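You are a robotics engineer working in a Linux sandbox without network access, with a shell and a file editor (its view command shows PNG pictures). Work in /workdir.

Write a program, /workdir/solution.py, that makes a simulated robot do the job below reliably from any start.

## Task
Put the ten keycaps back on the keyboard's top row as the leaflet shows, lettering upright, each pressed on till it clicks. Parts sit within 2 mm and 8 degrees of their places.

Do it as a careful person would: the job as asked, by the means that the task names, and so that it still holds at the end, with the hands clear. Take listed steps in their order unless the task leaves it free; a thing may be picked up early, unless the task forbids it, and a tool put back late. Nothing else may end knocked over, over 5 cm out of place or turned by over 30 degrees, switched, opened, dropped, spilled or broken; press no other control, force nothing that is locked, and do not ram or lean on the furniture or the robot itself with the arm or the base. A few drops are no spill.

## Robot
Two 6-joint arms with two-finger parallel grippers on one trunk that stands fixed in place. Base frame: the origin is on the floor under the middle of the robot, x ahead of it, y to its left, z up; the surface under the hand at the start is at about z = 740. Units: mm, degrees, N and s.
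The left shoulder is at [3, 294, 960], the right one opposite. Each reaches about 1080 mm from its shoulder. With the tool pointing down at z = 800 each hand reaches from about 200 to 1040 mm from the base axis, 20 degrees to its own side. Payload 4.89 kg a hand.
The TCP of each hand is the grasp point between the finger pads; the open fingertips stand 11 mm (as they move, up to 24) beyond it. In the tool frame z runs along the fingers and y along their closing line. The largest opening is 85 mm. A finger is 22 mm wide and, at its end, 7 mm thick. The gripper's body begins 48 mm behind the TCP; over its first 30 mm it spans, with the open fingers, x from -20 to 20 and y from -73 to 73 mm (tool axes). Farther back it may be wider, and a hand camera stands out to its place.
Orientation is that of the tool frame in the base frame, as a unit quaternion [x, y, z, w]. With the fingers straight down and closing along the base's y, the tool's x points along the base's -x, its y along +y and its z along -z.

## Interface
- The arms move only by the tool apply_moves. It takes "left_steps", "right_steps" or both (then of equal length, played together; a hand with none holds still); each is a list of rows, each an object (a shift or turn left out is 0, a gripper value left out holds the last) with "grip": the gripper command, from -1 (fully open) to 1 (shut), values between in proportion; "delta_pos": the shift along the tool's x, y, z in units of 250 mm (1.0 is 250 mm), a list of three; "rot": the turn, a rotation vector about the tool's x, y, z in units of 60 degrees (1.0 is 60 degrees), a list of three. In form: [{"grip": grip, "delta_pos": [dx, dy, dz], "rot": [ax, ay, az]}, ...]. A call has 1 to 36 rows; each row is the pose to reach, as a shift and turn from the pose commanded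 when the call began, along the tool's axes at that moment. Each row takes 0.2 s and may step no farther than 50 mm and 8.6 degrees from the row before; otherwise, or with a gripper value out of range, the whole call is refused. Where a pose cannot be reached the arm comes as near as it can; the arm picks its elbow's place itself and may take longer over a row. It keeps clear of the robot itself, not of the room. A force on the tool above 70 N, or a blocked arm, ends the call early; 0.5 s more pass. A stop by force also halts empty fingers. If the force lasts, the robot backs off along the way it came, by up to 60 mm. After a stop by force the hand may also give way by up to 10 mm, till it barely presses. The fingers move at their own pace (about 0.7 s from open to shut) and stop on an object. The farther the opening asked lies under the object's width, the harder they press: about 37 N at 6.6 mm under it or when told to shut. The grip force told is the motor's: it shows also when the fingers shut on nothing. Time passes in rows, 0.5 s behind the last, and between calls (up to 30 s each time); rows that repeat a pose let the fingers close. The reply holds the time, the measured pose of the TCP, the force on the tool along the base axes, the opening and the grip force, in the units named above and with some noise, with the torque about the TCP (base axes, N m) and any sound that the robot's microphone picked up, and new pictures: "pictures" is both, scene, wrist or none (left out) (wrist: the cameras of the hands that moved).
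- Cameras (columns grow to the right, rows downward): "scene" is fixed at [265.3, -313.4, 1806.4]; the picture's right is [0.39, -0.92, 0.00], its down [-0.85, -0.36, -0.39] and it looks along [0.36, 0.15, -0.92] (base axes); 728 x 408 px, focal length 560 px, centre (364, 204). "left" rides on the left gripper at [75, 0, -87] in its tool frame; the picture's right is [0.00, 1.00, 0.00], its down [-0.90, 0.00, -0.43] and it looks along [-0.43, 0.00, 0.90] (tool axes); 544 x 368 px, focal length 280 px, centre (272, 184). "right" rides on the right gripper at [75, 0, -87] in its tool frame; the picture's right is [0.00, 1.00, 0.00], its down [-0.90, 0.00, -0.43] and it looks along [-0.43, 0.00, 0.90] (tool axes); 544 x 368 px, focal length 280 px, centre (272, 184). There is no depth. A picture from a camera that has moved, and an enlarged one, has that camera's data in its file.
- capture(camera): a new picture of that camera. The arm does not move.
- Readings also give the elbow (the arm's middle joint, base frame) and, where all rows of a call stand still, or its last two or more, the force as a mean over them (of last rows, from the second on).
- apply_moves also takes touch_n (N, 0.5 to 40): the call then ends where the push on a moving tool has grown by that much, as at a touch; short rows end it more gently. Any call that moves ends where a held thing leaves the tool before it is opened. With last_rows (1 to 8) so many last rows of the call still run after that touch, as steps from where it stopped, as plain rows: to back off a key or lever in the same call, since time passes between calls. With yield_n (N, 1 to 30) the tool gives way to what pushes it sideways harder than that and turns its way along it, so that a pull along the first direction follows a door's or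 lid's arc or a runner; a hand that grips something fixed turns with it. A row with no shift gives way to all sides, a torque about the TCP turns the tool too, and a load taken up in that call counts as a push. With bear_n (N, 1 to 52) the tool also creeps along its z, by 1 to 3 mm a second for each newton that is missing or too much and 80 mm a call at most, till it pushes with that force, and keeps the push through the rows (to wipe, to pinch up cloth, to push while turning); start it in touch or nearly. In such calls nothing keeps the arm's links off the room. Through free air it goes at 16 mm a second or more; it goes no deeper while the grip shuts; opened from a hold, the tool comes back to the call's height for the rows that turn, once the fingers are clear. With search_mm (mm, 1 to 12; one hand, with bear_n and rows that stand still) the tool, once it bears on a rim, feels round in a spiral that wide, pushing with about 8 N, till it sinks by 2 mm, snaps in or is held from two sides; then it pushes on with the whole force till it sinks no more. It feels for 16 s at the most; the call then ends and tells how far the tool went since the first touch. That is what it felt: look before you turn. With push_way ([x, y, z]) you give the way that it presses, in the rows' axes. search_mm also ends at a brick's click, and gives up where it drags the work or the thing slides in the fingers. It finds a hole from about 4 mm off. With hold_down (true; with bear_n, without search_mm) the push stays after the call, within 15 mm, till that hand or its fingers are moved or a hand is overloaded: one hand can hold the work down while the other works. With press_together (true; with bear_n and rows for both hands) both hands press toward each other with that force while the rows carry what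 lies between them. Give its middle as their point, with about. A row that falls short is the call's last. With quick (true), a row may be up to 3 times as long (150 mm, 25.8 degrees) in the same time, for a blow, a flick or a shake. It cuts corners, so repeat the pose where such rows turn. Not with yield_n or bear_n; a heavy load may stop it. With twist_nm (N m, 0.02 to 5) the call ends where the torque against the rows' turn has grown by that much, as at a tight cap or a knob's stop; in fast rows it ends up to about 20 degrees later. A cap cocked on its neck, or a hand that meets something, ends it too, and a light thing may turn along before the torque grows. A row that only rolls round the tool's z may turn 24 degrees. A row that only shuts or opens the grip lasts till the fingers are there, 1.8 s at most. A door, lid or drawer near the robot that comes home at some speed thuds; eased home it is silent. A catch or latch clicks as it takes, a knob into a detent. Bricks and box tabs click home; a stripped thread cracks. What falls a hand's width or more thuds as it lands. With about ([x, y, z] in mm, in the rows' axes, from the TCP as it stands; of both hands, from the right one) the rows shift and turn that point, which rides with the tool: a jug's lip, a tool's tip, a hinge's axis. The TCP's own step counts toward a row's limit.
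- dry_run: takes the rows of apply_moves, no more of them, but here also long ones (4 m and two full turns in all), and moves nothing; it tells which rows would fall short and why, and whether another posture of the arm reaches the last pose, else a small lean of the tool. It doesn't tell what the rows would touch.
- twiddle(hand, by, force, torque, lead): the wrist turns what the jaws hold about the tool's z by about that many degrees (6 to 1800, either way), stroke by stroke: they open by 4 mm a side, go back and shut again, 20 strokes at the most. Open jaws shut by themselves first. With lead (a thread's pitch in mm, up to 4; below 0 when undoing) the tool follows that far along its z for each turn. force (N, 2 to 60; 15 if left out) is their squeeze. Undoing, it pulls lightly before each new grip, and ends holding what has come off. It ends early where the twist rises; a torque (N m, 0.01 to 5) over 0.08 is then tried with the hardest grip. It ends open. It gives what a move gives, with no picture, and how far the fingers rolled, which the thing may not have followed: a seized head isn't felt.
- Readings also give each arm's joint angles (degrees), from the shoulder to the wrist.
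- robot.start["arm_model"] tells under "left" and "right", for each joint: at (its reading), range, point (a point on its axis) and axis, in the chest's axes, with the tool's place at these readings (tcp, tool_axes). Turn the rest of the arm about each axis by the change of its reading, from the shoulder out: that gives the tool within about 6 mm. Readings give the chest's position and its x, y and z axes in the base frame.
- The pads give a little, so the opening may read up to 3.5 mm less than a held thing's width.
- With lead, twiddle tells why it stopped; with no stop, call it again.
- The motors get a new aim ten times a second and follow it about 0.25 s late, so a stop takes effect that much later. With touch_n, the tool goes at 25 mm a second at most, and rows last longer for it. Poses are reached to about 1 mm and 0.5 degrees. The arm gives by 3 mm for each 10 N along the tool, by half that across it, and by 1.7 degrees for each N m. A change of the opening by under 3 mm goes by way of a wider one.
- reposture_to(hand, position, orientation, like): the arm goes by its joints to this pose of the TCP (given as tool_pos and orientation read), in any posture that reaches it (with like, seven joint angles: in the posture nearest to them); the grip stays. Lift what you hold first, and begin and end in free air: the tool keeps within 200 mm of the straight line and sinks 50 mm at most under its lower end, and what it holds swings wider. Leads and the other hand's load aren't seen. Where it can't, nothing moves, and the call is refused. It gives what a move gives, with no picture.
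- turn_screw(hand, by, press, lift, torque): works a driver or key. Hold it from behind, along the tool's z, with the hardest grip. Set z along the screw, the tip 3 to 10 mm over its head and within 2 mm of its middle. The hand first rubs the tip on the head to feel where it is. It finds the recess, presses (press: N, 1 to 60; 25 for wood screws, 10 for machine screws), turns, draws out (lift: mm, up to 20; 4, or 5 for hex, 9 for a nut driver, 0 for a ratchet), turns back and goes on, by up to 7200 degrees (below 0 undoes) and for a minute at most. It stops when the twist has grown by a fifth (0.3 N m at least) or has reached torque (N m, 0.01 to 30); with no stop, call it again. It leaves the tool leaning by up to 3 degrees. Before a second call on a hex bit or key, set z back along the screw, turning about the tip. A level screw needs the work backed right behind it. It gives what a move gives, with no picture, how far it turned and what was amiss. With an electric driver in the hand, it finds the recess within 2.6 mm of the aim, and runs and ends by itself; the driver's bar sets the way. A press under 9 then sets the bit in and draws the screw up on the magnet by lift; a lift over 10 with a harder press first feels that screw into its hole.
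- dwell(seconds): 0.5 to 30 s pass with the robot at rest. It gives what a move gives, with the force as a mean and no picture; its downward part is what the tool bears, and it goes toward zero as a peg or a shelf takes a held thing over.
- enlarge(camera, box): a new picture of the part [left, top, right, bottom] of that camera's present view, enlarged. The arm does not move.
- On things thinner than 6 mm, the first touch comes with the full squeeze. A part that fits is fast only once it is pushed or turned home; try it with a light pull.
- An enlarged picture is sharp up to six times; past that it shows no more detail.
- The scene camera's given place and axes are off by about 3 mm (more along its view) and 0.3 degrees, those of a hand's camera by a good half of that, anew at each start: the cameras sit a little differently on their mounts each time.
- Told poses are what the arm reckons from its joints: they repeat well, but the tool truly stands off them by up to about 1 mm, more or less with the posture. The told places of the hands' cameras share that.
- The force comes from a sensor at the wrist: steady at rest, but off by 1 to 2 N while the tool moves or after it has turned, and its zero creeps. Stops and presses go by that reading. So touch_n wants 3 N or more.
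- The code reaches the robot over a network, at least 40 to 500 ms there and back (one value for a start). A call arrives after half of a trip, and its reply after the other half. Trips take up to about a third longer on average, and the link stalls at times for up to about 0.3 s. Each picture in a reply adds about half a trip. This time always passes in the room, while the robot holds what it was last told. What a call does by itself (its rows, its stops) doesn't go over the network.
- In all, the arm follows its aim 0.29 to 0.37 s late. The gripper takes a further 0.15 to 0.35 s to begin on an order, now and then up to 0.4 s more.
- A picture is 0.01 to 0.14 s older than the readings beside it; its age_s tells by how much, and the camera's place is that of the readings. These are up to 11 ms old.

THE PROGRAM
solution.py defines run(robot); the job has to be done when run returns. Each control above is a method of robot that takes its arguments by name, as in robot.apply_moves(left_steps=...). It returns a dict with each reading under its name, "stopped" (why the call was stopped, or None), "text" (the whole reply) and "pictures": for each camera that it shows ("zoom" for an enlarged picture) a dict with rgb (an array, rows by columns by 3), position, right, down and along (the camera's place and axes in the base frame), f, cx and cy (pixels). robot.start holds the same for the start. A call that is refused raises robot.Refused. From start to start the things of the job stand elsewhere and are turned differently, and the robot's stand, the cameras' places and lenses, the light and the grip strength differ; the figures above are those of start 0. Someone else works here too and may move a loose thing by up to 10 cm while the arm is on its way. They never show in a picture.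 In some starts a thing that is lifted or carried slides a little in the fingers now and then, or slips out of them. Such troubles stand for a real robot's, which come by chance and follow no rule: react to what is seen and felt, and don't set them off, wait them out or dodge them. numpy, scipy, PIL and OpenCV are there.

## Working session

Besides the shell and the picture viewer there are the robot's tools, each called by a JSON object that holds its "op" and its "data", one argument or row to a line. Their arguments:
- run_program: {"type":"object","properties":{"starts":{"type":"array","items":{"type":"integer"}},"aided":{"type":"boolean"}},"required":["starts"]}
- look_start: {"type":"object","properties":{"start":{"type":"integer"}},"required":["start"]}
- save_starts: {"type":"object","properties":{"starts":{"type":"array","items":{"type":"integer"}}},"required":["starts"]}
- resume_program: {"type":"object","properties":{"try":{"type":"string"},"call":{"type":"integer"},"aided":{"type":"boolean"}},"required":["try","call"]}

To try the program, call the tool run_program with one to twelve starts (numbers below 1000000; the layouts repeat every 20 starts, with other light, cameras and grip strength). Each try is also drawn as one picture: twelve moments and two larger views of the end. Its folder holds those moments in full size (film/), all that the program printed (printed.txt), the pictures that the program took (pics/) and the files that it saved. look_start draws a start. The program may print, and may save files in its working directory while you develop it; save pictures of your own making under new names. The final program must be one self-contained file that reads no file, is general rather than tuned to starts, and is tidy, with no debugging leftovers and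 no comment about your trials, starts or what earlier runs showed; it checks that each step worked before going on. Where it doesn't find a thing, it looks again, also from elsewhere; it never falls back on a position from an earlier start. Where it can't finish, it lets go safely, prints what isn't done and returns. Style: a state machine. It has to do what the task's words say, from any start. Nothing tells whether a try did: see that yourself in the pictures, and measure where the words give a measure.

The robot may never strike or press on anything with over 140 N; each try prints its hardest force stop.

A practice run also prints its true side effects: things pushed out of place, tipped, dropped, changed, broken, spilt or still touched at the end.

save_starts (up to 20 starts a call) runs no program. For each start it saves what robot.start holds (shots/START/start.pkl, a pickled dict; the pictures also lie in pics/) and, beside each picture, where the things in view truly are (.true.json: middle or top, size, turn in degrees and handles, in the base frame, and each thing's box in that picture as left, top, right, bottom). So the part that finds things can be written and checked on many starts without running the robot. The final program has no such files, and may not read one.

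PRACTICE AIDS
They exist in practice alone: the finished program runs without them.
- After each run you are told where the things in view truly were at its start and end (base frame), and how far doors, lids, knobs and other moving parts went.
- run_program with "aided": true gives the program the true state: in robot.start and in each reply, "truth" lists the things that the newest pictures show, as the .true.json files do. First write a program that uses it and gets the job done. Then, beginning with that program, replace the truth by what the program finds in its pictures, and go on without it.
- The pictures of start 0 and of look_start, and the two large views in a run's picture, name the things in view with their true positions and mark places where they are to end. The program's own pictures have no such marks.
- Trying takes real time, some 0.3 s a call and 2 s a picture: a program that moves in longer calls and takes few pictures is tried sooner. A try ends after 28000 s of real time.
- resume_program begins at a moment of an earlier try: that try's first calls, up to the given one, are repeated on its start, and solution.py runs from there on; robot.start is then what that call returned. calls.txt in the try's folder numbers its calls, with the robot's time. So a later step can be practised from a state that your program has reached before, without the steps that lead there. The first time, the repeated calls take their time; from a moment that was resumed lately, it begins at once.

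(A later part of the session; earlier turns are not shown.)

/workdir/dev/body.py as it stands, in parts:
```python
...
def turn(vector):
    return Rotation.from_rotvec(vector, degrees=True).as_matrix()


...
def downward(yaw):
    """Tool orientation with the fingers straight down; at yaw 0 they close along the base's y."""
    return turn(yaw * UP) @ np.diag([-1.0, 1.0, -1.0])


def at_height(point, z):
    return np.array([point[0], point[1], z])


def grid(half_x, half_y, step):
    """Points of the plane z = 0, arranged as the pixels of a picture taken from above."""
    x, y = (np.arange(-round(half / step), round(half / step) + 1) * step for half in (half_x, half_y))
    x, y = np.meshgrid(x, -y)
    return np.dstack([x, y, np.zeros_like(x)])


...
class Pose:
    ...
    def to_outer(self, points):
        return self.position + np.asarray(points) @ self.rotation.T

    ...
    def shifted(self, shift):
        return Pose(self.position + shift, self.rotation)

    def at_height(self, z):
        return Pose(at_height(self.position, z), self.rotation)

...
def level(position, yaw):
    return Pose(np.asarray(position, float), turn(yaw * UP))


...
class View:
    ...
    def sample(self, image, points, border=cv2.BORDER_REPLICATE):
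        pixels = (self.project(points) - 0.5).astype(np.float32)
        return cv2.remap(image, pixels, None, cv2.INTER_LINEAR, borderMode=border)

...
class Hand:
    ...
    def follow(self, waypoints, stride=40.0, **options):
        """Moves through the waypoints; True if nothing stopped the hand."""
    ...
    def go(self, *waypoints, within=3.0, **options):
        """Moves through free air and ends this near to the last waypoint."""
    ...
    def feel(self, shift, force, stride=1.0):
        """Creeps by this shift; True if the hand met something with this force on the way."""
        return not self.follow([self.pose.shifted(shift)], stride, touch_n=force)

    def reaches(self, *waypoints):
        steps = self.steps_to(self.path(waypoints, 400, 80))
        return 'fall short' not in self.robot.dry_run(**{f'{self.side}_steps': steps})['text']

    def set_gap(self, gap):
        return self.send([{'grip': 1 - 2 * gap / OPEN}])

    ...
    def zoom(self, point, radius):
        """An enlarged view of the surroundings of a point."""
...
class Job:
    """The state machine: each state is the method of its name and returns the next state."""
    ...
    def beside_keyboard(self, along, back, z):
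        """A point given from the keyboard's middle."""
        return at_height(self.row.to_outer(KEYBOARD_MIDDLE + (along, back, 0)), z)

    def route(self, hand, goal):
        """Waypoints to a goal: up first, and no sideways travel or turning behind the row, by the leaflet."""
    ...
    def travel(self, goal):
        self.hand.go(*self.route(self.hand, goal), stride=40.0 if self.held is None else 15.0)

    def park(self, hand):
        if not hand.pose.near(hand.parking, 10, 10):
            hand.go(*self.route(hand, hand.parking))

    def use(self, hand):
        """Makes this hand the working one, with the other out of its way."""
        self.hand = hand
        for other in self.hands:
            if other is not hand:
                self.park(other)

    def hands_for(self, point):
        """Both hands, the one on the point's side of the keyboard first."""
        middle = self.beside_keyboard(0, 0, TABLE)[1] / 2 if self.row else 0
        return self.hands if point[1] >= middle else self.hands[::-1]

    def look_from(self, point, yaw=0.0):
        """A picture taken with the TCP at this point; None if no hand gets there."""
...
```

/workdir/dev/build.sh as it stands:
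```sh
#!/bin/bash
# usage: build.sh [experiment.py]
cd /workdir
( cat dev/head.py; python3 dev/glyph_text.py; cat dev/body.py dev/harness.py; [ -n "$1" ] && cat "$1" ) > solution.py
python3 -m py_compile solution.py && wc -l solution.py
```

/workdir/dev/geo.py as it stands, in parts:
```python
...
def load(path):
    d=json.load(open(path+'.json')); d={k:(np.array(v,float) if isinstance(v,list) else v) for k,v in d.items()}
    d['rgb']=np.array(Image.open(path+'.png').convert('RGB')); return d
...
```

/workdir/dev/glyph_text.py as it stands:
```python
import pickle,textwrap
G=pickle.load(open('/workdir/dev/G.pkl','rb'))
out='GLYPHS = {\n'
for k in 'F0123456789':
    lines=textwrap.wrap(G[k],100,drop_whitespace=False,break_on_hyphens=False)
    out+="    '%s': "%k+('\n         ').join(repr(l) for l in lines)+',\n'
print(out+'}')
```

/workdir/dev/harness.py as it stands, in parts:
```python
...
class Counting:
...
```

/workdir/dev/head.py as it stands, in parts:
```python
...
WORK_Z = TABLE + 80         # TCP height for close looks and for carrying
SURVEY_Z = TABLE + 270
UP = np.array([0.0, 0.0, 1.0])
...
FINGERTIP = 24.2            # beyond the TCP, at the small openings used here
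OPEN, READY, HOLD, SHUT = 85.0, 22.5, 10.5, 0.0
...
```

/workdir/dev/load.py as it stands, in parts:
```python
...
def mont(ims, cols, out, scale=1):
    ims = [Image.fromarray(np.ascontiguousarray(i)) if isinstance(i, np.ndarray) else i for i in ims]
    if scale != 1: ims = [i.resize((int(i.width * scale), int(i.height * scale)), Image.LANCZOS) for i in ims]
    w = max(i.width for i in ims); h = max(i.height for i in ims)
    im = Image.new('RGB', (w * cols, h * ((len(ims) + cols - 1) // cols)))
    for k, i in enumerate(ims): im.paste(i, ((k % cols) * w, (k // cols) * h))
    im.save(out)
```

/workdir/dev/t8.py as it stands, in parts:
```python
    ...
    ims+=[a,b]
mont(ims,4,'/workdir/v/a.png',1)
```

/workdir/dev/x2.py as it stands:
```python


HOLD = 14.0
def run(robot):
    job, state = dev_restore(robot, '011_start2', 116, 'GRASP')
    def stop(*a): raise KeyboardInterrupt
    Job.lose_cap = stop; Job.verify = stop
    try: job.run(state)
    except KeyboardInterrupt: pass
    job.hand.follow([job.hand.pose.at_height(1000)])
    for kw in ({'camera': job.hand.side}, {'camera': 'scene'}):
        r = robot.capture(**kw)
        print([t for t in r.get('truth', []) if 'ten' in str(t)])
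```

{"op": "resume_program", "data": {
  "try": "011_start2",
  "call": 116,
  "aided": true
}}

```text
start 2: the program ran to its end; ended at 227 s after 22 calls; force stops 0; side effects: none; picture: runs/014_start2/film.png
truly, at the start (base frame, mm): function one keycap middle [482.0, -35.0, 745.0], turned 171.0 degrees; function two keycap middle [778.0, -436.0, 745.0], turned 84.0 degrees; function three keycap middle [538.0, -379.0, 749.0], turned 55.0 degrees; function four keycap middle [738.0, -203.0, 745.0], turned 99.0 degrees; function five keycap middle [835.0, -356.0, 745.0], turned 67.0 degrees; function six keycap middle [409.0, -40.0, 745.0], turned -177.0 degrees; function seven keycap middle [737.0, -40.0, 745.0], turned -62.0 degrees; function eight keycap middle [730.0, -328.0, 745.0], turned -53.0 degrees; function nine keycap middle [745.0, -103.0, 745.0], turned 34.0 degrees; function ten keycap middle [849.0, 192.0, 745.0], turned 157.0 degrees; black keycap tray middle [615.0, 157.0, 744.0], turned -90.0 degrees; grey keycap tray middle [584.0, -393.0, 744.0], turned -99.0 degrees; metal keyboard middle [630.0, -115.0, 755.0], turned -90.0 degrees; leaflet middle [886.0, -95.0, 873.0], turned -91.0 degrees
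truly, at the end (base frame, mm): function one keycap middle [482.0, -35.0, 745.0], turned 171.0 degrees; function two keycap middle [778.0, -436.0, 745.0], turned 84.0 degrees; function three keycap middle [538.0, -379.0, 749.0], turned 55.0 degrees; function four keycap middle [738.0, -203.0, 745.0], turned 99.0 degrees; function five keycap middle [835.0, -356.0, 745.0], turned 67.0 degrees; function six keycap middle [409.0, -40.0, 745.0], turned -177.0 degrees; function seven keycap middle [737.0, -40.0, 745.0], turned -62.0 degrees; function eight keycap middle [730.0, -328.0, 745.0], turned -53.0 degrees; function nine keycap middle [745.0, -103.0, 745.0], turned 34.0 degrees; function ten keycap middle [683.0, -210.0, 765.0], turned -90.0 degrees; metal keyboard middle [630.0, -115.0, 755.0], turned -90.0 degrees; leaflet middle [886.0, -95.0, 873.0], turned -91.0 degrees; grey keycap tray middle [584.0, -393.0, 744.0], turned -99.0 degrees; latte mug middle [940.0, -525.0, 807.0], turned -60.0 degrees; black keycap tray middle [615.0, 157.0, 744.0], turned -90.0 degrees
DEV GRASP 10 left t 177.6 call 116
DEV   depth 7.7 [-0.3, -0.1, 0.2]
DEV   gap 17.3 11.9 [-0.2, 0.4, 0.7]
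DEV CARRY 10 left t 192.0 call 122
DEV   held [ 1.52 -0.   15.84] [-0.006  0.008 -1.   ] -179.8 0.993
DEV   neighbour [ 0.08  0.04  0.81 -0.1   0.23  0.02]
DEV SEAT 10 left t None call 127
DEV   held [ 1.29 -0.16 15.77] [-0.005  0.007 -1.   ] -179.8 0.992
DEV    left 218.7 [ 682.3 -209.4  786.6] [0.6, 0.3, 0.5] 17.3 stopped in row 21 (left hand): the force on the tool changed by as much as was asked; the commanded pose now lies on the row's line, as far along as the tool got snap
DEV   pushed [-0.02  0.1   0.01 -0.03  0.11 -0.02] True
DEV VERIFY 10 left t 223.0 call 135
[{'name': 'function ten keycap', 'centre': [683.0, -210.0, 765.0], 'size': [18.0, 18.0, 10.0], 'yaw': -90.0, 'tilt': 0, 'foot_top_z': [760.0, 770.0]}]
[{'name': 'function ten keycap', 'centre': [683.0, -210.0, 765.0], 'size': [18.0, 18.0, 10.0], 'yaw': -90.0, 'tilt': 0, 'foot_top_z': [760.0, 770.0]}]
```

```bash
cd /workdir && sed -i 's/^HOLD = 14.0/HOLD = 10.5/' dev/x2.py && dev/build.sh dev/x2.py
```

```text
963 solution.py
```

{"op": "resume_program", "data": {
  "try": "011_start2",
  "call": 116,
  "aided": true
}}

```text
start 2: the program ran to its end; ended at 227 s after 22 calls; force stops 0; side effects: none; picture: runs/015_start2/film.png
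truly, at the start (base frame, mm): function one keycap middle [482.0, -35.0, 745.0], turned 171.0 degrees; function two keycap middle [778.0, -436.0, 745.0], turned 84.0 degrees; function three keycap middle [538.0, -379.0, 749.0], turned 55.0 degrees; function four keycap middle [738.0, -203.0, 745.0], turned 99.0 degrees; function five keycap middle [835.0, -356.0, 745.0], turned 67.0 degrees; function six keycap middle [409.0, -40.0, 745.0], turned -177.0 degrees; function seven keycap middle [737.0, -40.0, 745.0], turned -62.0 degrees; function eight keycap middle [730.0, -328.0, 745.0], turned -53.0 degrees; function nine keycap middle [745.0, -103.0, 745.0], turned 34.0 degrees; function ten keycap middle [849.0, 192.0, 745.0], turned 157.0 degrees; black keycap tray middle [615.0, 157.0, 744.0], turned -90.0 degrees; grey keycap tray middle [584.0, -393.0, 744.0], turned -99.0 degrees; metal keyboard middle [630.0, -115.0, 755.0], turned -90.0 degrees; leaflet middle [886.0, -95.0, 873.0], turned -91.0 degrees
truly, at the end (base frame, mm): function one keycap middle [482.0, -35.0, 745.0], turned 171.0 degrees; function two keycap middle [778.0, -436.0, 745.0], turned 84.0 degrees; function three keycap middle [538.0, -379.0, 749.0], turned 55.0 degrees; function four keycap middle [738.0, -203.0, 745.0], turned 99.0 degrees; function five keycap middle [835.0, -356.0, 745.0], turned 67.0 degrees; function six keycap middle [409.0, -40.0, 745.0], turned -177.0 degrees; function seven keycap middle [737.0, -40.0, 745.0], turned -62.0 degrees; function eight keycap middle [730.0, -328.0, 745.0], turned -53.0 degrees; function nine keycap middle [745.0, -103.0, 745.0], turned 34.0 degrees; function ten keycap middle [683.0, -210.0, 765.0], turned -90.0 degrees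; metal keyboard middle [630.0, -115.0, 755.0], turned -90.0 degrees; leaflet middle [886.0, -95.0, 873.0], turned -91.0 degrees; grey keycap tray middle [584.0, -393.0, 744.0], turned -99.0 degrees; latte mug middle [940.0, -525.0, 807.0], turned -60.0 degrees; black keycap tray middle [615.0, 157.0, 744.0], turned -90.0 degrees
DEV GRASP 10 left t 177.6 call 116
DEV   depth 7.8 [0.0, -0.2, 0.3]
DEV   gap 17.3 31.2 [-0.4, 0.1, 0.3]
DEV CARRY 10 left t 192.0 call 122
DEV   held [ 1.54  0.06 16.87] [-0.021 -0.003 -1.   ] -179.7 0.992
DEV   neighbour [ 0.17  0.07  0.96 -0.03  0.08  0.02]
DEV SEAT 10 left t None call 127
DEV   held [ 1.53 -0.15 17.01] [-0.017 -0.002 -1.   ] -179.8 0.99
DEV    left 218.5 [ 682.2 -209.4  788.3] [0.1, 0.3, 1.2] 17.3 stopped in row 20 (left hand): the force on the tool changed by as much as was asked; the commanded pose now lies on the row's line, as far along as the tool got snap
DEV   pushed [-0.03  0.15  0.31  0.13 -0.1  -0.01] True
DEV VERIFY 10 left t 222.9 call 135
[{'name': 'function ten keycap', 'centre': [683.0, -210.0, 765.0], 'size': [18.0, 18.0, 10.0], 'yaw': -90.0, 'tilt': 0, 'foot_top_z': [760.0, 770.0]}]
[{'name': 'function ten keycap', 'centre': [683.0, -210.0, 765.0], 'size': [18.0, 18.0, 10.0], 'yaw': -90.0, 'tilt': 0, 'foot_top_z': [760.0, 770.0]}]
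```

```bash
cd /workdir && python3 -c "
import json;print(json.load(open('shots/2/pics/000_scene.true.json')))" | cut -c1-900; cat > dev/x3.py <<'EOF'


WORDS = 'one two three four five six seven eight nine ten'.split()
def truth_of(reply):
    return {t['name']: t for t in reply.get('truth', [])}

def run(robot):
    job = Job(Counting(robot))
    T = truth_of(robot.start)
    rng = np.random.default_rng(int(abs(robot.start['left_tool_pos'][0]) * 10))
    for h in job.hands: h.set_gap(READY)
    kb = np.array(T['metal keyboard']['centre'])
    job.row = level((kb[0] + 52.4, kb[1] + 95.25, 770), -90)
    for h in job.hands: job.park(h)
    T.update(truth_of(robot.capture(camera='scene')))
    places = ['keys', 'keys', 'row', 'row', 'row', 'tray', 'tray', 'table', 'wall', 'table']
    rng.shuffle(places)
    for n, place in zip(range(1, 11), places):
        t = T.get(f'function {WORDS[n - 1]} keycap')
        if not t: continue
        c = np.array(t['centre']); yaw = (t['yaw'] + 45) % 90 - 45
        if c[0] > 830: continue
        hand = job.hands_for(c)[0]; job.use(hand)
        try:
            pose = Pose(c + (0, 0, 5 + FINGERTIP - 7), downward(yaw))
            job.travel(pose.at_height(WORK_Z)); hand.go(pose.shifted(12 * UP), stride=15, within=1)
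            if hand.feel(-12 * UP, 4, 3): hand.follow([hand.pose.shifted(1.5 * UP)])
            hand.set_gap(HOLD); hand.go(hand.pose.at_height(WORK_Z + 20))
            if not hand.holds_cap: hand.set_gap(READY); continue
            side = hand.outward
            if place == 'keys': p = kb + (rng.uniform(-50, 10), rng.uniform(-120, 120), 0)
            if place == 'row': p = kb + (rng.uniform(35, 55), rng.uniform(-90, 100), 0)
            if place == 'tray': p = np.array(T['black keycap tray' if side > 0 else 'grey keycap tray']['centre']) + (rng.uniform(-50, 50), rng.uniform(-50, 50), 0)
            if place == 'table': p = kb + (rng.uniform(-220, -120), rng.uniform(-150, 150), 0)
            if place == 'wall': p = kb + (-88, rng.uniform(-120, 120), 0)
            floor = 770 if place in ('keys', 'row') else 760
            R = downward(-90 * side + rng.uniform(-25, 25)) @ turn((0, rng.uniform(45, 58) * SIGN, 0))
            goal = Pose(at_height(p, floor + rng.uniform(22, 40)) - 20 * R[:, 2], R)
            hand.go(Pose(at_height(p, WORK_Z + 20), downward(-90 * side)), goal.shifted(30 * UP), goal)
            hand.set_gap(30)
            hand.go(goal.shifted(40 * UP), Pose(at_height(p, WORK_Z + 30), downward(-90 * side)))
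            hand.set_gap(READY)
            print('dropped', n, place, p.round(), hand.reply.get('heard'))
        except Interrupted as e:
            print('interrupted', n, e); hand.set_gap(READY); hand.follow([hand.pose.shifted(40 * UP)])
    log = {'kb': kb, 'survey': [], 'top': []}
    T = {}
    for along, back in [(0, 110), (0, -40), (-270, 110), (-270, -40), (-270, -200), (270, -200), (270, -40), (270, 110)]:
        view = job.look_from(job.beside_keyboard(along, back, SURVEY_Z))
        if view:
            T.update(truth_of(job.robot.last)); log['survey'].append((view, truth_of(job.robot.last)))
    for n in range(1, 11):
        t = T.get(f'function {WORDS[n - 1]} keycap')
        if not t: print('unseen', n); continue
        print(n, t)
        c = np.array(t['centre'])
        hand = job.hands_for(c)[0]; job.use(hand)
        goal = Pose(at_height(c + (75, 0, 0), WORK_Z + 20), downward(0))
        if goal.position[0] > kb[0] + 150 or not hand.reaches(*job.route(hand, goal)): continue
        job.travel(goal)
        log['top'].append((n, t, hand.zoom(c, 30)))
    pickle.dump(log, open('strays.pkl', 'wb'))
EOF
python3 - <<'EOF'
import numpy as np
from scipy.spatial.transform import Rotation as R
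d=np.diag([-1.,1,-1])
for s in (1,-1):
    M=d@R.from_rotvec([0,50*s,0],degrees=True).as_matrix(); print(s,'camera at',(M@[75,0,-87]).round(),'tool z',M[:,2].round(2))
for y in (90,-90): print(y,'tool x',(R.from_rotvec([0,0,y],degrees=True).as_matrix()@d)[:,0].round(2))
EOF
```

```text
{'time_s': 0.0, 'things': [{'name': 'function one keycap', 'centre': [482.0, -35.0, 745.0], 'size': [18.0, 18.0, 10.0], 'yaw': 171.0, 'tilt': 0, 'foot_top_z': [740.0, 750.0], 'box': [399, 311, 415, 324]}, {'name': 'function two keycap', 'centre': [778.0, -436.0, 745.0], 'size': [18.0, 18.0, 10.0], 'yaw': 84.0, 'tilt': 0, 'foot_top_z': [740.0, 750.0], 'box': [355, 191, 365, 198]}, {'name': 'function three keycap', 'centre': [538.0, -379.0, 749.0], 'size': [18.0, 18.0, 10.0], 'yaw': 55.0, 'tilt': 0, 'foot_top_z': [744.0, 754.0], 'box': [441, 218, 453, 227]}, {'name': 'function four keycap', 'centre': [738.0, -203.0, 745.0], 'size': [18.0, 18.0, 10.0], 'yaw': 99.0, 'tilt': 0, 'foot_top_z': [740.0, 750.0], 'box': [318, 234, 330, 243]}, {'name': 'function five keycap', 'centre': [835.0, -356.0, 745.0], 'size': [18.0, 18.0, 10.0], 'yaw': 67.0, 'tilt': 0, 'foot_top_z': [740.0, 750.0]}, {'name':
1 camera at [ 18.   0. 113.] tool z [-0.77  0.   -0.64]
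-1 camera at [-115.    0.   -2.] tool z [ 0.77  0.   -0.64]
90 tool x [-0. -1.  0.]
-90 tool x [-0.  1.  0.]
```

```bash
cd /workdir && sed -i 's/ \* SIGN//; s/downward(-90 \* side/downward(90 * side/g' dev/x3.py && dev/build.sh dev/x3.py
```

```text
1012 solution.py
```

{"op": "run_program", "data": {
  "starts": [7,9,13,18],
  "aided": true
}}

```text
start 7: the program ran to its end; ended at 254 s after 152 calls; force stops 0; side effects: none; picture: runs/016_start7/film.png
truly, at the start (base frame, mm): function one keycap middle [711.0, 282.0, 749.0], turned -116.0 degrees; function two keycap middle [734.0, -45.0, 745.0], turned 82.0 degrees; function three keycap middle [807.0, -413.0, 745.0], turned -67.0 degrees; function four keycap middle [413.0, -179.0, 745.0], turned 3.0 degrees; function five keycap middle [546.0, -405.0, 749.0], turned -50.0 degrees; function six keycap middle [746.0, 222.0, 749.0], turned -6.0 degrees; function seven keycap middle [790.0, 108.0, 745.0], turned 122.0 degrees; function eight keycap middle [519.0, -171.0, 745.0], turned 12.0 degrees; function nine keycap middle [436.0, 22.0, 745.0], turned 38.0 degrees; function ten keycap middle [498.0, -112.0, 745.0], turned 62.0 degrees; black keycap tray middle [695.0, 236.0, 744.0], turned -99.0 degrees; grey keycap tray middle [522.0, -357.0, 744.0], turned -78.0 degrees; metal keyboard middle [630.0, -65.0, 755.0], turned -90.0 degrees; leaflet middle [894.0, -164.0, 873.0], turned -88.0 degrees; latte mug middle [940.0, -475.0, 807.0], turned -60.0 degrees; calculator middle [920.0, 355.0, 750.0], turned -78.0 degrees
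truly, at the end (base frame, mm): function one keycap middle [461.0, 353.0, 745.0], turned 7.0 degrees; function three keycap middle [794.0, -412.0, 748.0], turned 99.0 degrees; function five keycap middle [546.0, -405.0, 749.0], turned -50.0 degrees; function six keycap middle [671.0, -44.0, 763.0], turned 75.0 degrees; function seven keycap middle [787.0, -127.0, 749.0], turned 93.0 degrees; function eight keycap middle [608.0, 22.0, 775.0], turned -108.0 degrees; function nine keycap middle [502.0, -235.0, 745.0], turned 123.0 degrees; function ten keycap middle [417.0, -67.0, 745.0], turned 3.0 degrees; metal keyboard middle [630.0, -65.0, 755.0], turned -90.0 degrees; grey keycap tray middle [522.0, -357.0, 744.0], turned -78.0 degrees; black keycap tray middle [695.0, 236.0, 744.0], turned -99.0 degrees; leaflet middle [894.0, -164.0, 873.0], turned -88.0 degrees
is now the measured one
DEV    right 77.6 [ 554.1 -397.4  817.9] [1.1, 1.8, 2.7] 17.3 stopped in row 3 (right hand): the arm was blocked; the commanded pose is now the measured one None
interrupted 4 stopped in row 3 (right hand): the arm was blocked; the commanded pose is now the measured one
DEV    right 80.0 [ 553.8 -396.8  825.9] [1.4, 2.1, 3.0] 22.4 stopped in row 2 (right hand): the arm was blocked; the commanded pose is now the measured one None
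DEV    right 81.1 [ 552.1 -394.9  825.8] [1.7, 2.1, 2.4] 22.4 stopped in row 3 (right hand): the arm was blocked (forearm on something outside); the commanded pose is now the measured one None
interrupted 5 stopped in row 3 (right hand): the arm was blocked (forearm on something outside); the commanded pose is now the measured one
dropped 6 row [673. -35. 755.] None
dropped 7 row [668. -86. 755.] None
dropped 8 keys [595.  12. 755.] None
dropped 9 table [ 413. -204.  755.] None
dropped 10 table [ 410. -152.  755.] None
1 {'name': 'function one keycap', 'centre': [461.0, 353.0, 745.0], 'size': [18.0, 18.0, 10.0], 'yaw': 7.0, 'tilt': 180, 'foot_top_z': [740.0, 750.0]}
2 {'name': 'function two keycap', 'centre': [573.0, -359.0, 749.0], 'size': [18.0, 18.0, 10.0], 'yaw': 61.0, 'tilt': 180, 'foot_top_z': [744.0, 754.0]}
3 {'name': 'function three keycap', 'centre': [794.0, -412.0, 748.0], 'size': [18.0, 18.0, 10.0], 'yaw': 99.0, 'tilt': 97, 'foot_top_z': [739.0, 758.0]}
4 {'name': 'function four keycap', 'centre': [468.0, -387.0, 749.0], 'size': [18.0, 18.0, 10.0], 'yaw': -104.0, 'tilt': 180, 'foot_top_z': [744.0, 754.0]}
5 {'name': 'function five keycap', 'centre': [546.0, -405.0, 749.0], 'size': [18.0, 18.0, 10.0], 'yaw': -50.0, 'tilt': 0, 'foot_top_z': [744.0, 754.0]}
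6 {'name': 'function six keycap', 'centre': [671.0, -44.0, 763.0], 'size': [18.0, 18.0, 10.0], 'yaw': 75.0, 'tilt': 19, 'foot_top_z': [754.0, 771.0]}
7 {'name': 'function seven keycap', 'centre': [787.0, -127.0, 749.0], 'size': [18.0, 18.0, 10.0], 'yaw': 93.0, 'tilt': 94, 'foot_top_z': [739.0, 758.0]}
8 {'name': 'function eight keycap', 'centre': [608.0, 22.0, 775.0], 'size': [18.0, 18.0, 10.0], 'yaw': -108.0, 'tilt': 0, 'foot_top_z': [770.0, 780.0]}
9 {'name': 'function nine keycap', 'centre': [502.0, -235.0, 745.0], 'size': [18.0, 18.0, 10.0], 'yaw': 123.0, 'tilt': 0, 'foot_top_z': [740.0, 750.0]}
10 {'name': 'function ten keycap', 'centre': [417.0, -67.0, 745.0], 'size': [18.0, 18.0, 10.0], 'yaw': 3.0, 'tilt': 0, 'foot_top_z': [740.0, 750.0]}

start 9: the program ran to its end; ended at 301 s after 158 calls; force stops 0; side effects: none; picture: runs/016_start9/film.png
truly, at the start (base frame, mm): function one keycap middle [591.0, 396.0, 745.0], turned 40.0 degrees; function two keycap middle [719.0, -8.0, 745.0], turned 35.0 degrees; function three keycap middle [418.0, -138.0, 745.0], turned 62.0 degrees; function four keycap middle [697.0, -259.0, 745.0], turned 55.0 degrees; function five keycap middle [408.0, -289.0, 745.0], turned 14.0 degrees; function six keycap middle [677.0, 102.0, 745.0], turned -148.0 degrees; function seven keycap middle [577.0, 305.0, 749.0], turned 9.0 degrees; function eight keycap middle [430.0, 42.0, 745.0], turned -41.0 degrees; function nine keycap middle [711.0, -63.0, 745.0], turned 124.0 degrees; function ten keycap middle [400.0, -13.0, 745.0], turned 16.0 degrees; black keycap tray middle [565.0, 257.0, 744.0], turned -90.0 degrees; grey keycap tray middle [565.0, -287.0, 744.0], turned -90.0 degrees; latte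 mug middle [890.0, -425.0, 807.0], turned -60.0 degrees; calculator middle [870.0, 405.0, 750.0], turned -78.0 degrees; leaflet middle [861.0, -56.0, 873.0], turned -92.0 degrees; metal keyboard middle [580.0, -15.0, 755.0], turned -90.0 degrees
truly, at the end (base frame, mm): function one keycap middle [527.0, 460.0, 745.0], turned 41.0 degrees; function two keycap middle [461.0, -34.0, 749.0], turned 158.0 degrees; function three keycap middle [617.0, -32.0, 762.0], turned -7.0 degrees; function four keycap middle [622.0, -53.0, 766.0], turned -25.0 degrees; function five keycap middle [599.0, -283.0, 749.0], turned -83.0 degrees; function six keycap middle [194.0, -146.0, 745.0], turned 70.0 degrees; function seven keycap middle [553.0, 267.0, 752.0], turned -103.0 degrees; function eight keycap middle [468.0, 36.0, 745.0], turned -7.0 degrees; function nine keycap middle [616.0, 44.0, 762.0], turned -179.0 degrees; function ten keycap middle [499.0, 44.0, 745.0], turned -86.0 degrees; metal keyboard middle [580.0, -15.0, 755.0], turned -90.0 degrees; black keycap tray middle [565.0, 257.0, 744.0], turned -90.0 degrees; leaflet middle [861.0, -56.0, 873.0], turned -92.0 degrees; grey keycap tray middle [565.0, -287.0, 744.0], turned -90.0 degrees
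dropped 2 table [458. -96. 755.] None
dropped 3 row [628. -49. 755.] None
dropped 4 row [630. -59. 755.] None
dropped 5 tray [ 601. -295.  744.] None
DEV    left 131.2 [ 389.7 -115.1  836.3] [-0.4, 0.7, -0.4] 8.4 stopped in row 14 (left hand): the held thing left the tool; the commanded pose is now the measured one thud
interrupted 6 stopped in row 14 (left hand): the held thing left the tool; the commanded pose is now the measured one
dropped 7 tray [552. 262. 744.] None
DEV    left 170.7 [500.6  30.7 839.7] [0.2, -0.8, -0.4] 10.1 stopped in row 11 (left hand): the held thing left the tool; the commanded pose is now the measured one None
interrupted 8 stopped in row 11 (left hand): the held thing left the tool; the commanded pose is now the measured one
dropped 9 row [620.  37. 755.] None
dropped 10 wall [492.  33. 755.] None
1 {'name': 'function one keycap', 'centre': [527.0, 460.0, 745.0], 'size': [18.0, 18.0, 10.0], 'yaw': 41.0, 'tilt': 0, 'foot_top_z': [740.0, 750.0]}
2 {'name': 'function two keycap', 'centre': [461.0, -34.0, 749.0], 'size': [18.0, 18.0, 10.0], 'yaw': 158.0, 'tilt': 94, 'foot_top_z': [739.0, 758.0]}
3 {'name': 'function three keycap', 'centre': [617.0, -32.0, 762.0], 'size': [18.0, 18.0, 10.0], 'yaw': -7.0, 'tilt': 97, 'foot_top_z': [753.0, 772.0]}
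4 {'name': 'function four keycap', 'centre': [622.0, -53.0, 766.0], 'size': [18.0, 18.0, 10.0], 'yaw': -25.0, 'tilt': 84, 'foot_top_z': [754.0, 779.0]}
5 {'name': 'function five keycap', 'centre': [599.0, -283.0, 749.0], 'size': [18.0, 18.0, 10.0], 'yaw': -83.0, 'tilt': 0, 'foot_top_z': [744.0, 754.0]}
6 {'name': 'function six keycap', 'centre': [194.0, -146.0, 745.0], 'size': [18.0, 18.0, 10.0], 'yaw': 70.0, 'tilt': 180, 'foot_top_z': [740.0, 750.0]}
7 {'name': 'function seven keycap', 'centre': [553.0, 267.0, 752.0], 'size': [18.0, 18.0, 10.0], 'yaw': -103.0, 'tilt': 97, 'foot_top_z': [743.0, 762.0]}
8 {'name': 'function eight keycap', 'centre': [468.0, 36.0, 745.0], 'size': [18.0, 18.0, 10.0], 'yaw': -7.0, 'tilt': 0, 'foot_top_z': [740.0, 750.0]}
9 {'name': 'function nine keycap', 'centre': [616.0, 44.0, 762.0], 'size': [18.0, 18.0, 10.0], 'yaw': -179.0, 'tilt': 97, 'foot_top_z': [753.0, 772.0]}
10 {'name': 'function ten keycap', 'centre': [499.0, 44.0, 745.0], 'size': [18.0, 18.0, 10.0], 'yaw': -86.0, 'tilt': 180, 'foot_top_z': [740.0, 750.0]}

start 13: the program ran to its end; ended at 283 s after 163 calls; force stops 0; side effects: none; picture: runs/016_start13/film.png
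truly, at the start (base frame, mm): function one keycap middle [427.0, 152.0, 745.0], turned -140.0 degrees; function two keycap middle [692.0, -19.0, 745.0], turned 108.0 degrees; function three keycap middle [697.0, -112.0, 745.0], turned -14.0 degrees; function four keycap middle [715.0, -152.0, 745.0], turned -137.0 degrees; function five keycap middle [419.0, -97.0, 745.0], turned -19.0 degrees; function six keycap middle [424.0, 21.0, 745.0], turned 40.0 degrees; function seven keycap middle [477.0, 166.0, 745.0], turned 1.0 degrees; function eight keycap middle [565.0, -455.0, 745.0], turned 159.0 degrees; function nine keycap middle [642.0, -219.0, 749.0], turned -5.0 degrees; function ten keycap middle [668.0, 349.0, 749.0], turned 94.0 degrees; black keycap tray middle [651.0, 293.0, 744.0], turned -94.0 degrees; grey keycap tray middle [580.0, -286.0, 744.0], turned -96.0 degrees; calculator middle [870.0, 405.0, 750.0], turned -78.0 degrees; metal keyboard middle [580.0, -15.0, 755.0], turned -90.0 degrees
truly, at the end (base frame, mm): function one keycap middle [355.0, 47.0, 745.0], turned -95.0 degrees; function three keycap middle [424.0, -41.0, 748.0], turned 44.0 degrees; function four keycap middle [544.0, -211.0, 753.0], turned -83.0 degrees; function five keycap middle [544.0, -86.0, 775.0], turned -117.0 degrees; function six keycap middle [597.0, 31.0, 779.0], turned 53.0 degrees; function seven keycap middle [457.0, -50.0, 748.0], turned -104.0 degrees; function eight keycap middle [623.0, -76.0, 763.0], turned 110.0 degrees; function nine keycap middle [496.0, 7.0, 745.0], turned -120.0 degrees; function ten keycap middle [619.0, 50.0, 766.0], turned -103.0 degrees; metal keyboard middle [580.0, -15.0, 755.0], turned -90.0 degrees; leaflet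 middle [859.0, -37.0, 873.0], turned -95.0 degrees; black keycap tray middle [651.0, 293.0, 744.0], turned -94.0 degrees; grey keycap tray middle [580.0, -286.0, 744.0], turned -96.0 degrees; calculator middle [870.0, 405.0, 750.0], turned -78.0 degrees
d pose is now the measured one thud
interrupted 1 stopped in row 4 (left hand): the held thing left the tool; the commanded pose is now the measured one
DEV    right 36.7 [ 608.1 -268.1  840.4] [-3.6, -0.5, 0.5] 24.5 stopped in row 17 (right hand): the held thing left the tool; the commanded pose is now the measured one thud
interrupted 2 stopped in row 17 (right hand): the held thing left the tool; the commanded pose is now the measured one
dropped 3 table [ 378. -137.  755.] None
dropped 4 tray [ 567. -247.  744.] None
dropped 5 keys [ 543. -100.  755.] None
dropped 6 keys [548.  52. 755.] None
dropped 7 table [460. -41. 755.] None
dropped 8 row [617. -84. 755.] None
DEV    right 176.6 [ 642.1 -218.4  772.6] [-0.4, 0.1, 0.3] 22.4 stopped in row 5 (right hand): the force on the tool changed by as much as was asked; the commanded pose now lies on the row's line, as far along as the tool got None
dropped 9 wall [492.  -4. 755.] None
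dropped 10 row [633.  45. 755.] None
1 {'name': 'function one keycap', 'centre': [355.0, 47.0, 745.0], 'size': [18.0, 18.0, 10.0], 'yaw': -95.0, 'tilt': 0, 'foot_top_z': [740.0, 750.0]}
2 {'name': 'function two keycap', 'centre': [799.0, -252.0, 745.0], 'size': [18.0, 18.0, 10.0], 'yaw': 78.0, 'tilt': 180, 'foot_top_z': [740.0, 750.0]}
3 {'name': 'function three keycap', 'centre': [424.0, -41.0, 748.0], 'size': [18.0, 18.0, 10.0], 'yaw': 44.0, 'tilt': 97, 'foot_top_z': [739.0, 758.0]}
4 {'name': 'function four keycap', 'centre': [544.0, -211.0, 753.0], 'size': [18.0, 18.0, 10.0], 'yaw': -83.0, 'tilt': 94, 'foot_top_z': [743.0, 762.0]}
5 {'name': 'function five keycap', 'centre': [544.0, -86.0, 775.0], 'size': [18.0, 18.0, 10.0], 'yaw': -117.0, 'tilt': 0, 'foot_top_z': [770.0, 780.0]}
6 {'name': 'function six keycap', 'centre': [597.0, 31.0, 779.0], 'size': [18.0, 18.0, 10.0], 'yaw': 53.0, 'tilt': 97, 'foot_top_z': [769.0, 788.0]}
7 {'name': 'function seven keycap', 'centre': [457.0, -50.0, 748.0], 'size': [18.0, 18.0, 10.0], 'yaw': -104.0, 'tilt': 97, 'foot_top_z': [739.0, 758.0]}
8 {'name': 'function eight keycap', 'centre': [623.0, -76.0, 763.0], 'size': [18.0, 18.0, 10.0], 'yaw': 110.0, 'tilt': 26, 'foot_top_z': [754.0, 772.0]}
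9 {'name': 'function nine keycap', 'centre': [496.0, 7.0, 745.0], 'size': [18.0, 18.0, 10.0], 'yaw': -120.0, 'tilt': 0, 'foot_top_z': [740.0, 750.0]}
10 {'name': 'function ten keycap', 'centre': [619.0, 50.0, 766.0], 'size': [18.0, 18.0, 10.0], 'yaw': -103.0, 'tilt': 124, 'foot_top_z': [752.0, 779.0]}

start 18: the program ran to its end; ended at 304 s after 152 calls; force stops 0; side effects: none; picture: runs/016_start18/film.png
truly, at the start (base frame, mm): function one keycap middle [448.0, 216.0, 745.0], turned 109.0 degrees; function two keycap middle [414.0, -154.0, 745.0], turned 93.0 degrees; function three keycap middle [528.0, -322.0, 749.0], turned 145.0 degrees; function four keycap middle [699.0, -179.0, 745.0], turned 43.0 degrees; function five keycap middle [761.0, -238.0, 745.0], turned -22.0 degrees; function six keycap middle [757.0, 319.0, 745.0], turned -1.0 degrees; function seven keycap middle [688.0, 45.0, 745.0], turned -171.0 degrees; function eight keycap middle [537.0, -493.0, 745.0], turned 138.0 degrees; function nine keycap middle [701.0, -45.0, 745.0], turned 151.0 degrees; function ten keycap middle [632.0, 179.0, 749.0], turned -17.0 degrees; grey keycap tray middle [565.0, -330.0, 744.0], turned -91.0 degrees; black keycap tray middle [578.0, 199.0, 744.0], turned -85.0 degrees; latte mug middle [890.0, -475.0, 807.0], turned -60.0 degrees; calculator middle [870.0, 355.0, 750.0], turned -78.0 degrees; leaflet middle [846.0, 20.0, 873.0], turned -93.0 degrees; metal keyboard middle [580.0, -65.0, 755.0], turned -90.0 degrees
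truly, at the end (base frame, mm): function one keycap middle [543.0, -117.0, 775.0], turned -162.0 degrees; function two keycap middle [400.0, -26.0, 748.0], turned -140.0 degrees; function three keycap middle [675.0, -206.0, 748.0], turned -68.0 degrees; function four keycap middle [586.0, -44.0, 775.0], turned -59.0 degrees; function five keycap middle [761.0, -238.0, 745.0], turned -22.0 degrees; function six keycap middle [622.0, -116.0, 764.0], turned 77.0 degrees; function seven keycap middle [622.0, -94.0, 764.0], turned -90.0 degrees; function eight keycap middle [330.0, -97.0, 745.0], turned 76.0 degrees; function nine keycap middle [620.0, -38.0, 762.0], turned -157.0 degrees; function ten keycap middle [494.0, -150.0, 745.0], turned -69.0 degrees; metal keyboard middle [580.0, -65.0, 755.0], turned -90.0 degrees; grey keycap tray middle [565.0, -330.0, 744.0], turned -91.0 degrees; leaflet middle [848.0, 23.0, 873.0], turned -93.0 degrees; black keycap tray middle [578.0, 199.0, 744.0], turned -85.0 degrees; latte mug middle [890.0, -475.0, 807.0], turned -60.0 degrees
dropped 1 keys [ 536. -101.  755.] None
DEV    right 48.6 [419.1  58.2 839.9] [0.4, -0.4, -0.4] 10.4 stopped in row 14 (right hand): the held thing left the tool; the commanded pose is now the measured one None
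interrupted 2 stopped in row 14 (right hand): the held thing left the tool; the commanded pose is now the measured one
dropped 3 tray [ 611. -281.  744.] None
dropped 4 keys [578. -67. 755.] None
DEV    right 104.0 [ 760.8 -237.4  776.3] [-0.2, -0.2, 0.9] 22.4 stopped in row 4 (right hand): the force on the tool changed by as much as was asked; the commanded pose now lies on the row's line, as far along as the tool got None
dropped 6 row [ 628. -106.  755.] None
dropped 7 row [628. -91. 755.] None
dropped 8 table [ 408. -151.  755.] None
dropped 9 row [623. -36. 755.] None
dropped 10 wall [ 492. -104.  755.] None
1 {'name': 'function one keycap', 'centre': [543.0, -117.0, 775.0], 'size': [18.0, 18.0, 10.0], 'yaw': -162.0, 'tilt': 0, 'foot_top_z': [770.0, 780.0]}
2 {'name': 'function two keycap', 'centre': [400.0, -26.0, 748.0], 'size': [18.0, 18.0, 10.0], 'yaw': -140.0, 'tilt': 97, 'foot_top_z': [739.0, 758.0]}
3 {'name': 'function three keycap', 'centre': [675.0, -206.0, 748.0], 'size': [18.0, 18.0, 10.0], 'yaw': -68.0, 'tilt': 97, 'foot_top_z': [739.0, 758.0]}
4 {'name': 'function four keycap', 'centre': [586.0, -44.0, 775.0], 'size': [18.0, 18.0, 10.0], 'yaw': -59.0, 'tilt': 180, 'foot_top_z': [770.0, 780.0]}
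5 {'name': 'function five keycap', 'centre': [761.0, -238.0, 745.0], 'size': [18.0, 18.0, 10.0], 'yaw': -22.0, 'tilt': 0, 'foot_top_z': [740.0, 750.0]}
6 {'name': 'function six keycap', 'centre': [622.0, -116.0, 764.0], 'size': [18.0, 18.0, 10.0], 'yaw': 77.0, 'tilt': 56, 'foot_top_z': [754.0, 774.0]}
7 {'name': 'function seven keycap', 'centre': [622.0, -94.0, 764.0], 'size': [18.0, 18.0, 10.0], 'yaw': -90.0, 'tilt': 45, 'foot_top_z': [754.0, 774.0]}
8 {'name': 'function eight keycap', 'centre': [330.0, -97.0, 745.0], 'size': [18.0, 18.0, 10.0], 'yaw': 76.0, 'tilt': 180, 'foot_top_z': [740.0, 750.0]}
9 {'name': 'function nine keycap', 'centre': [620.0, -38.0, 762.0], 'size': [18.0, 18.0, 10.0], 'yaw': -157.0, 'tilt': 97, 'foot_top_z': [753.0, 772.0]}
10 {'name': 'function ten keycap', 'centre': [494.0, -150.0, 745.0], 'size': [18.0, 18.0, 10.0], 'yaw': -69.0, 'tilt': 180, 'foot_top_z': [740.0, 750.0]}
```

```bash
cd /workdir && cat > dev/t11.py <<'EOF'
from load import *
ims=[]
for r in (7,9,13,18):
    L=pickle.load(open(f'/workdir/runs/016_start{r}/strays.pkl','rb'))
    for n,t,v in L['top']:
        c=np.array(t['centre'])
        im=v.sample(v.rgb,level(c,-90).to_outer(grid(24,24,0.2))).copy()
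        cv2.putText(im,f"{r}/F{n} t{t['tilt']} z{c[2]:.0f}",(3,14),0,0.5,(255,255,0),1); ims.append(im)
mont(ims,8,'/workdir/v/a.png',1); print(len(ims))
EOF
cd dev && python3 t11.py
```

```text
35
```

View /workdir/v/a.png

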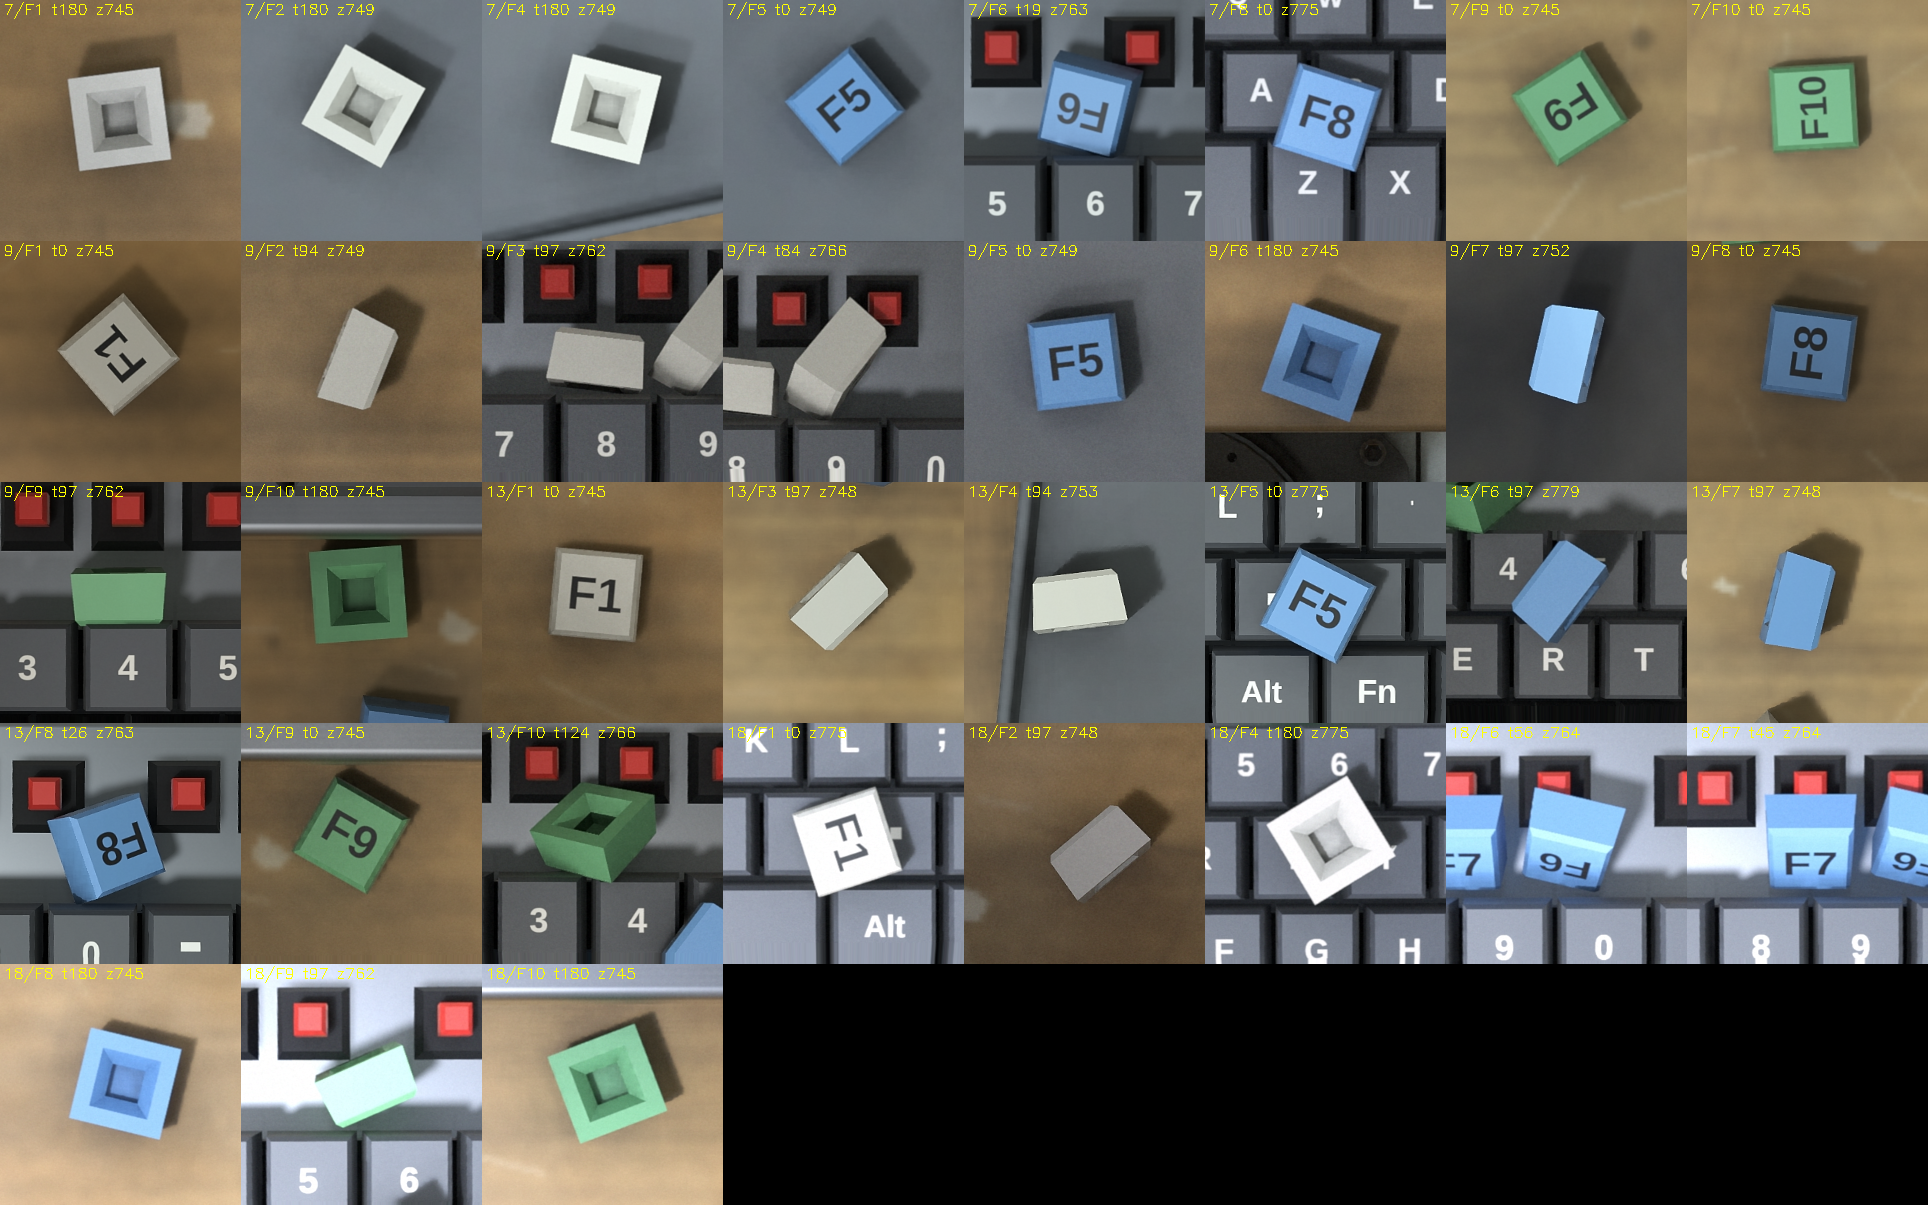

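```bash
cd /workdir && cat > dev/x4.py <<'EOF'


WORDS = 'one two three four five six seven eight nine ten'.split()
def truth_of(reply):
    return {t['name']: t for t in reply.get('truth', [])}

def run(robot):
    job = Job(Counting(robot))
    T = truth_of(robot.start)
    rng = np.random.default_rng(int(abs(robot.start['left_tool_pos'][0]) * 10))
    for h in job.hands: h.set_gap(READY)
    kb = np.array(T['metal keyboard']['centre'])
    job.row = level((kb[0] + 52.4, kb[1] + 95.25, 770), -90)
    for h in job.hands: job.park(h)
    T.update(truth_of(robot.capture(camera='scene')))
    hand = job.hands[0]; job.use(hand)
    for trial in range(26):
        caps = [t for k, t in T.items() if 'function' in k and t['tilt'] == 0 and t['centre'][2] == 745 and 300 < t['centre'][0] < kb[0] - 100 and abs(t['centre'][1] - kb[1]) < 230]
        if not caps: break
        t = caps[trial % len(caps)]; name = t['name']
        c = np.array(t['centre']); yaw = (t['yaw'] + 45) % 90 - 45
        hold = [10.5, 14.0][trial % 2]
        pose = Pose(c + (0, 0, 5 + FINGERTIP - 8), downward(yaw))
        job.travel(pose.at_height(WORK_Z)); hand.go(pose.shifted(14 * UP), pose, stride=15, within=1)
        hand.set_gap(hold); force = hand.reply['left_grasp_force']
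        low = pose.position[2] + 18
        other = np.array([kb[0] - 160, kb[1] + (130 if c[1] < kb[1] else -130), low])
        try:
            hand.go(pose.at_height(low), Pose(other, pose.rotation), pose.at_height(low), stride=15)
            h = hand.reply['left_finger_gap']
            hand.go(pose.shifted(1 * UP), stride=6, within=1); hand.set_gap(READY); hand.go(pose.at_height(WORK_Z))
            print('carried', hold, force, h)
        except Interrupted as e:
            where = hand.pose.position; gap = hand.gap
            hand.set_gap(READY); hand.go(hand.pose.at_height(1050))
            got = truth_of(robot.capture(camera='left')).get(name)
            if not got:
                job.park(hand); got = truth_of(robot.capture(camera='scene')).get(name)
            print('SLIP', hold, force, gap, str(e)[:60], where.round(), got and (got['centre'], got['tilt'], round(np.linalg.norm((got['centre'] - where)[:2]))))
            if got: T[name] = got
            else: del T[name]
EOF
dev/build.sh dev/x4.py
```

```text
991 solution.py
```

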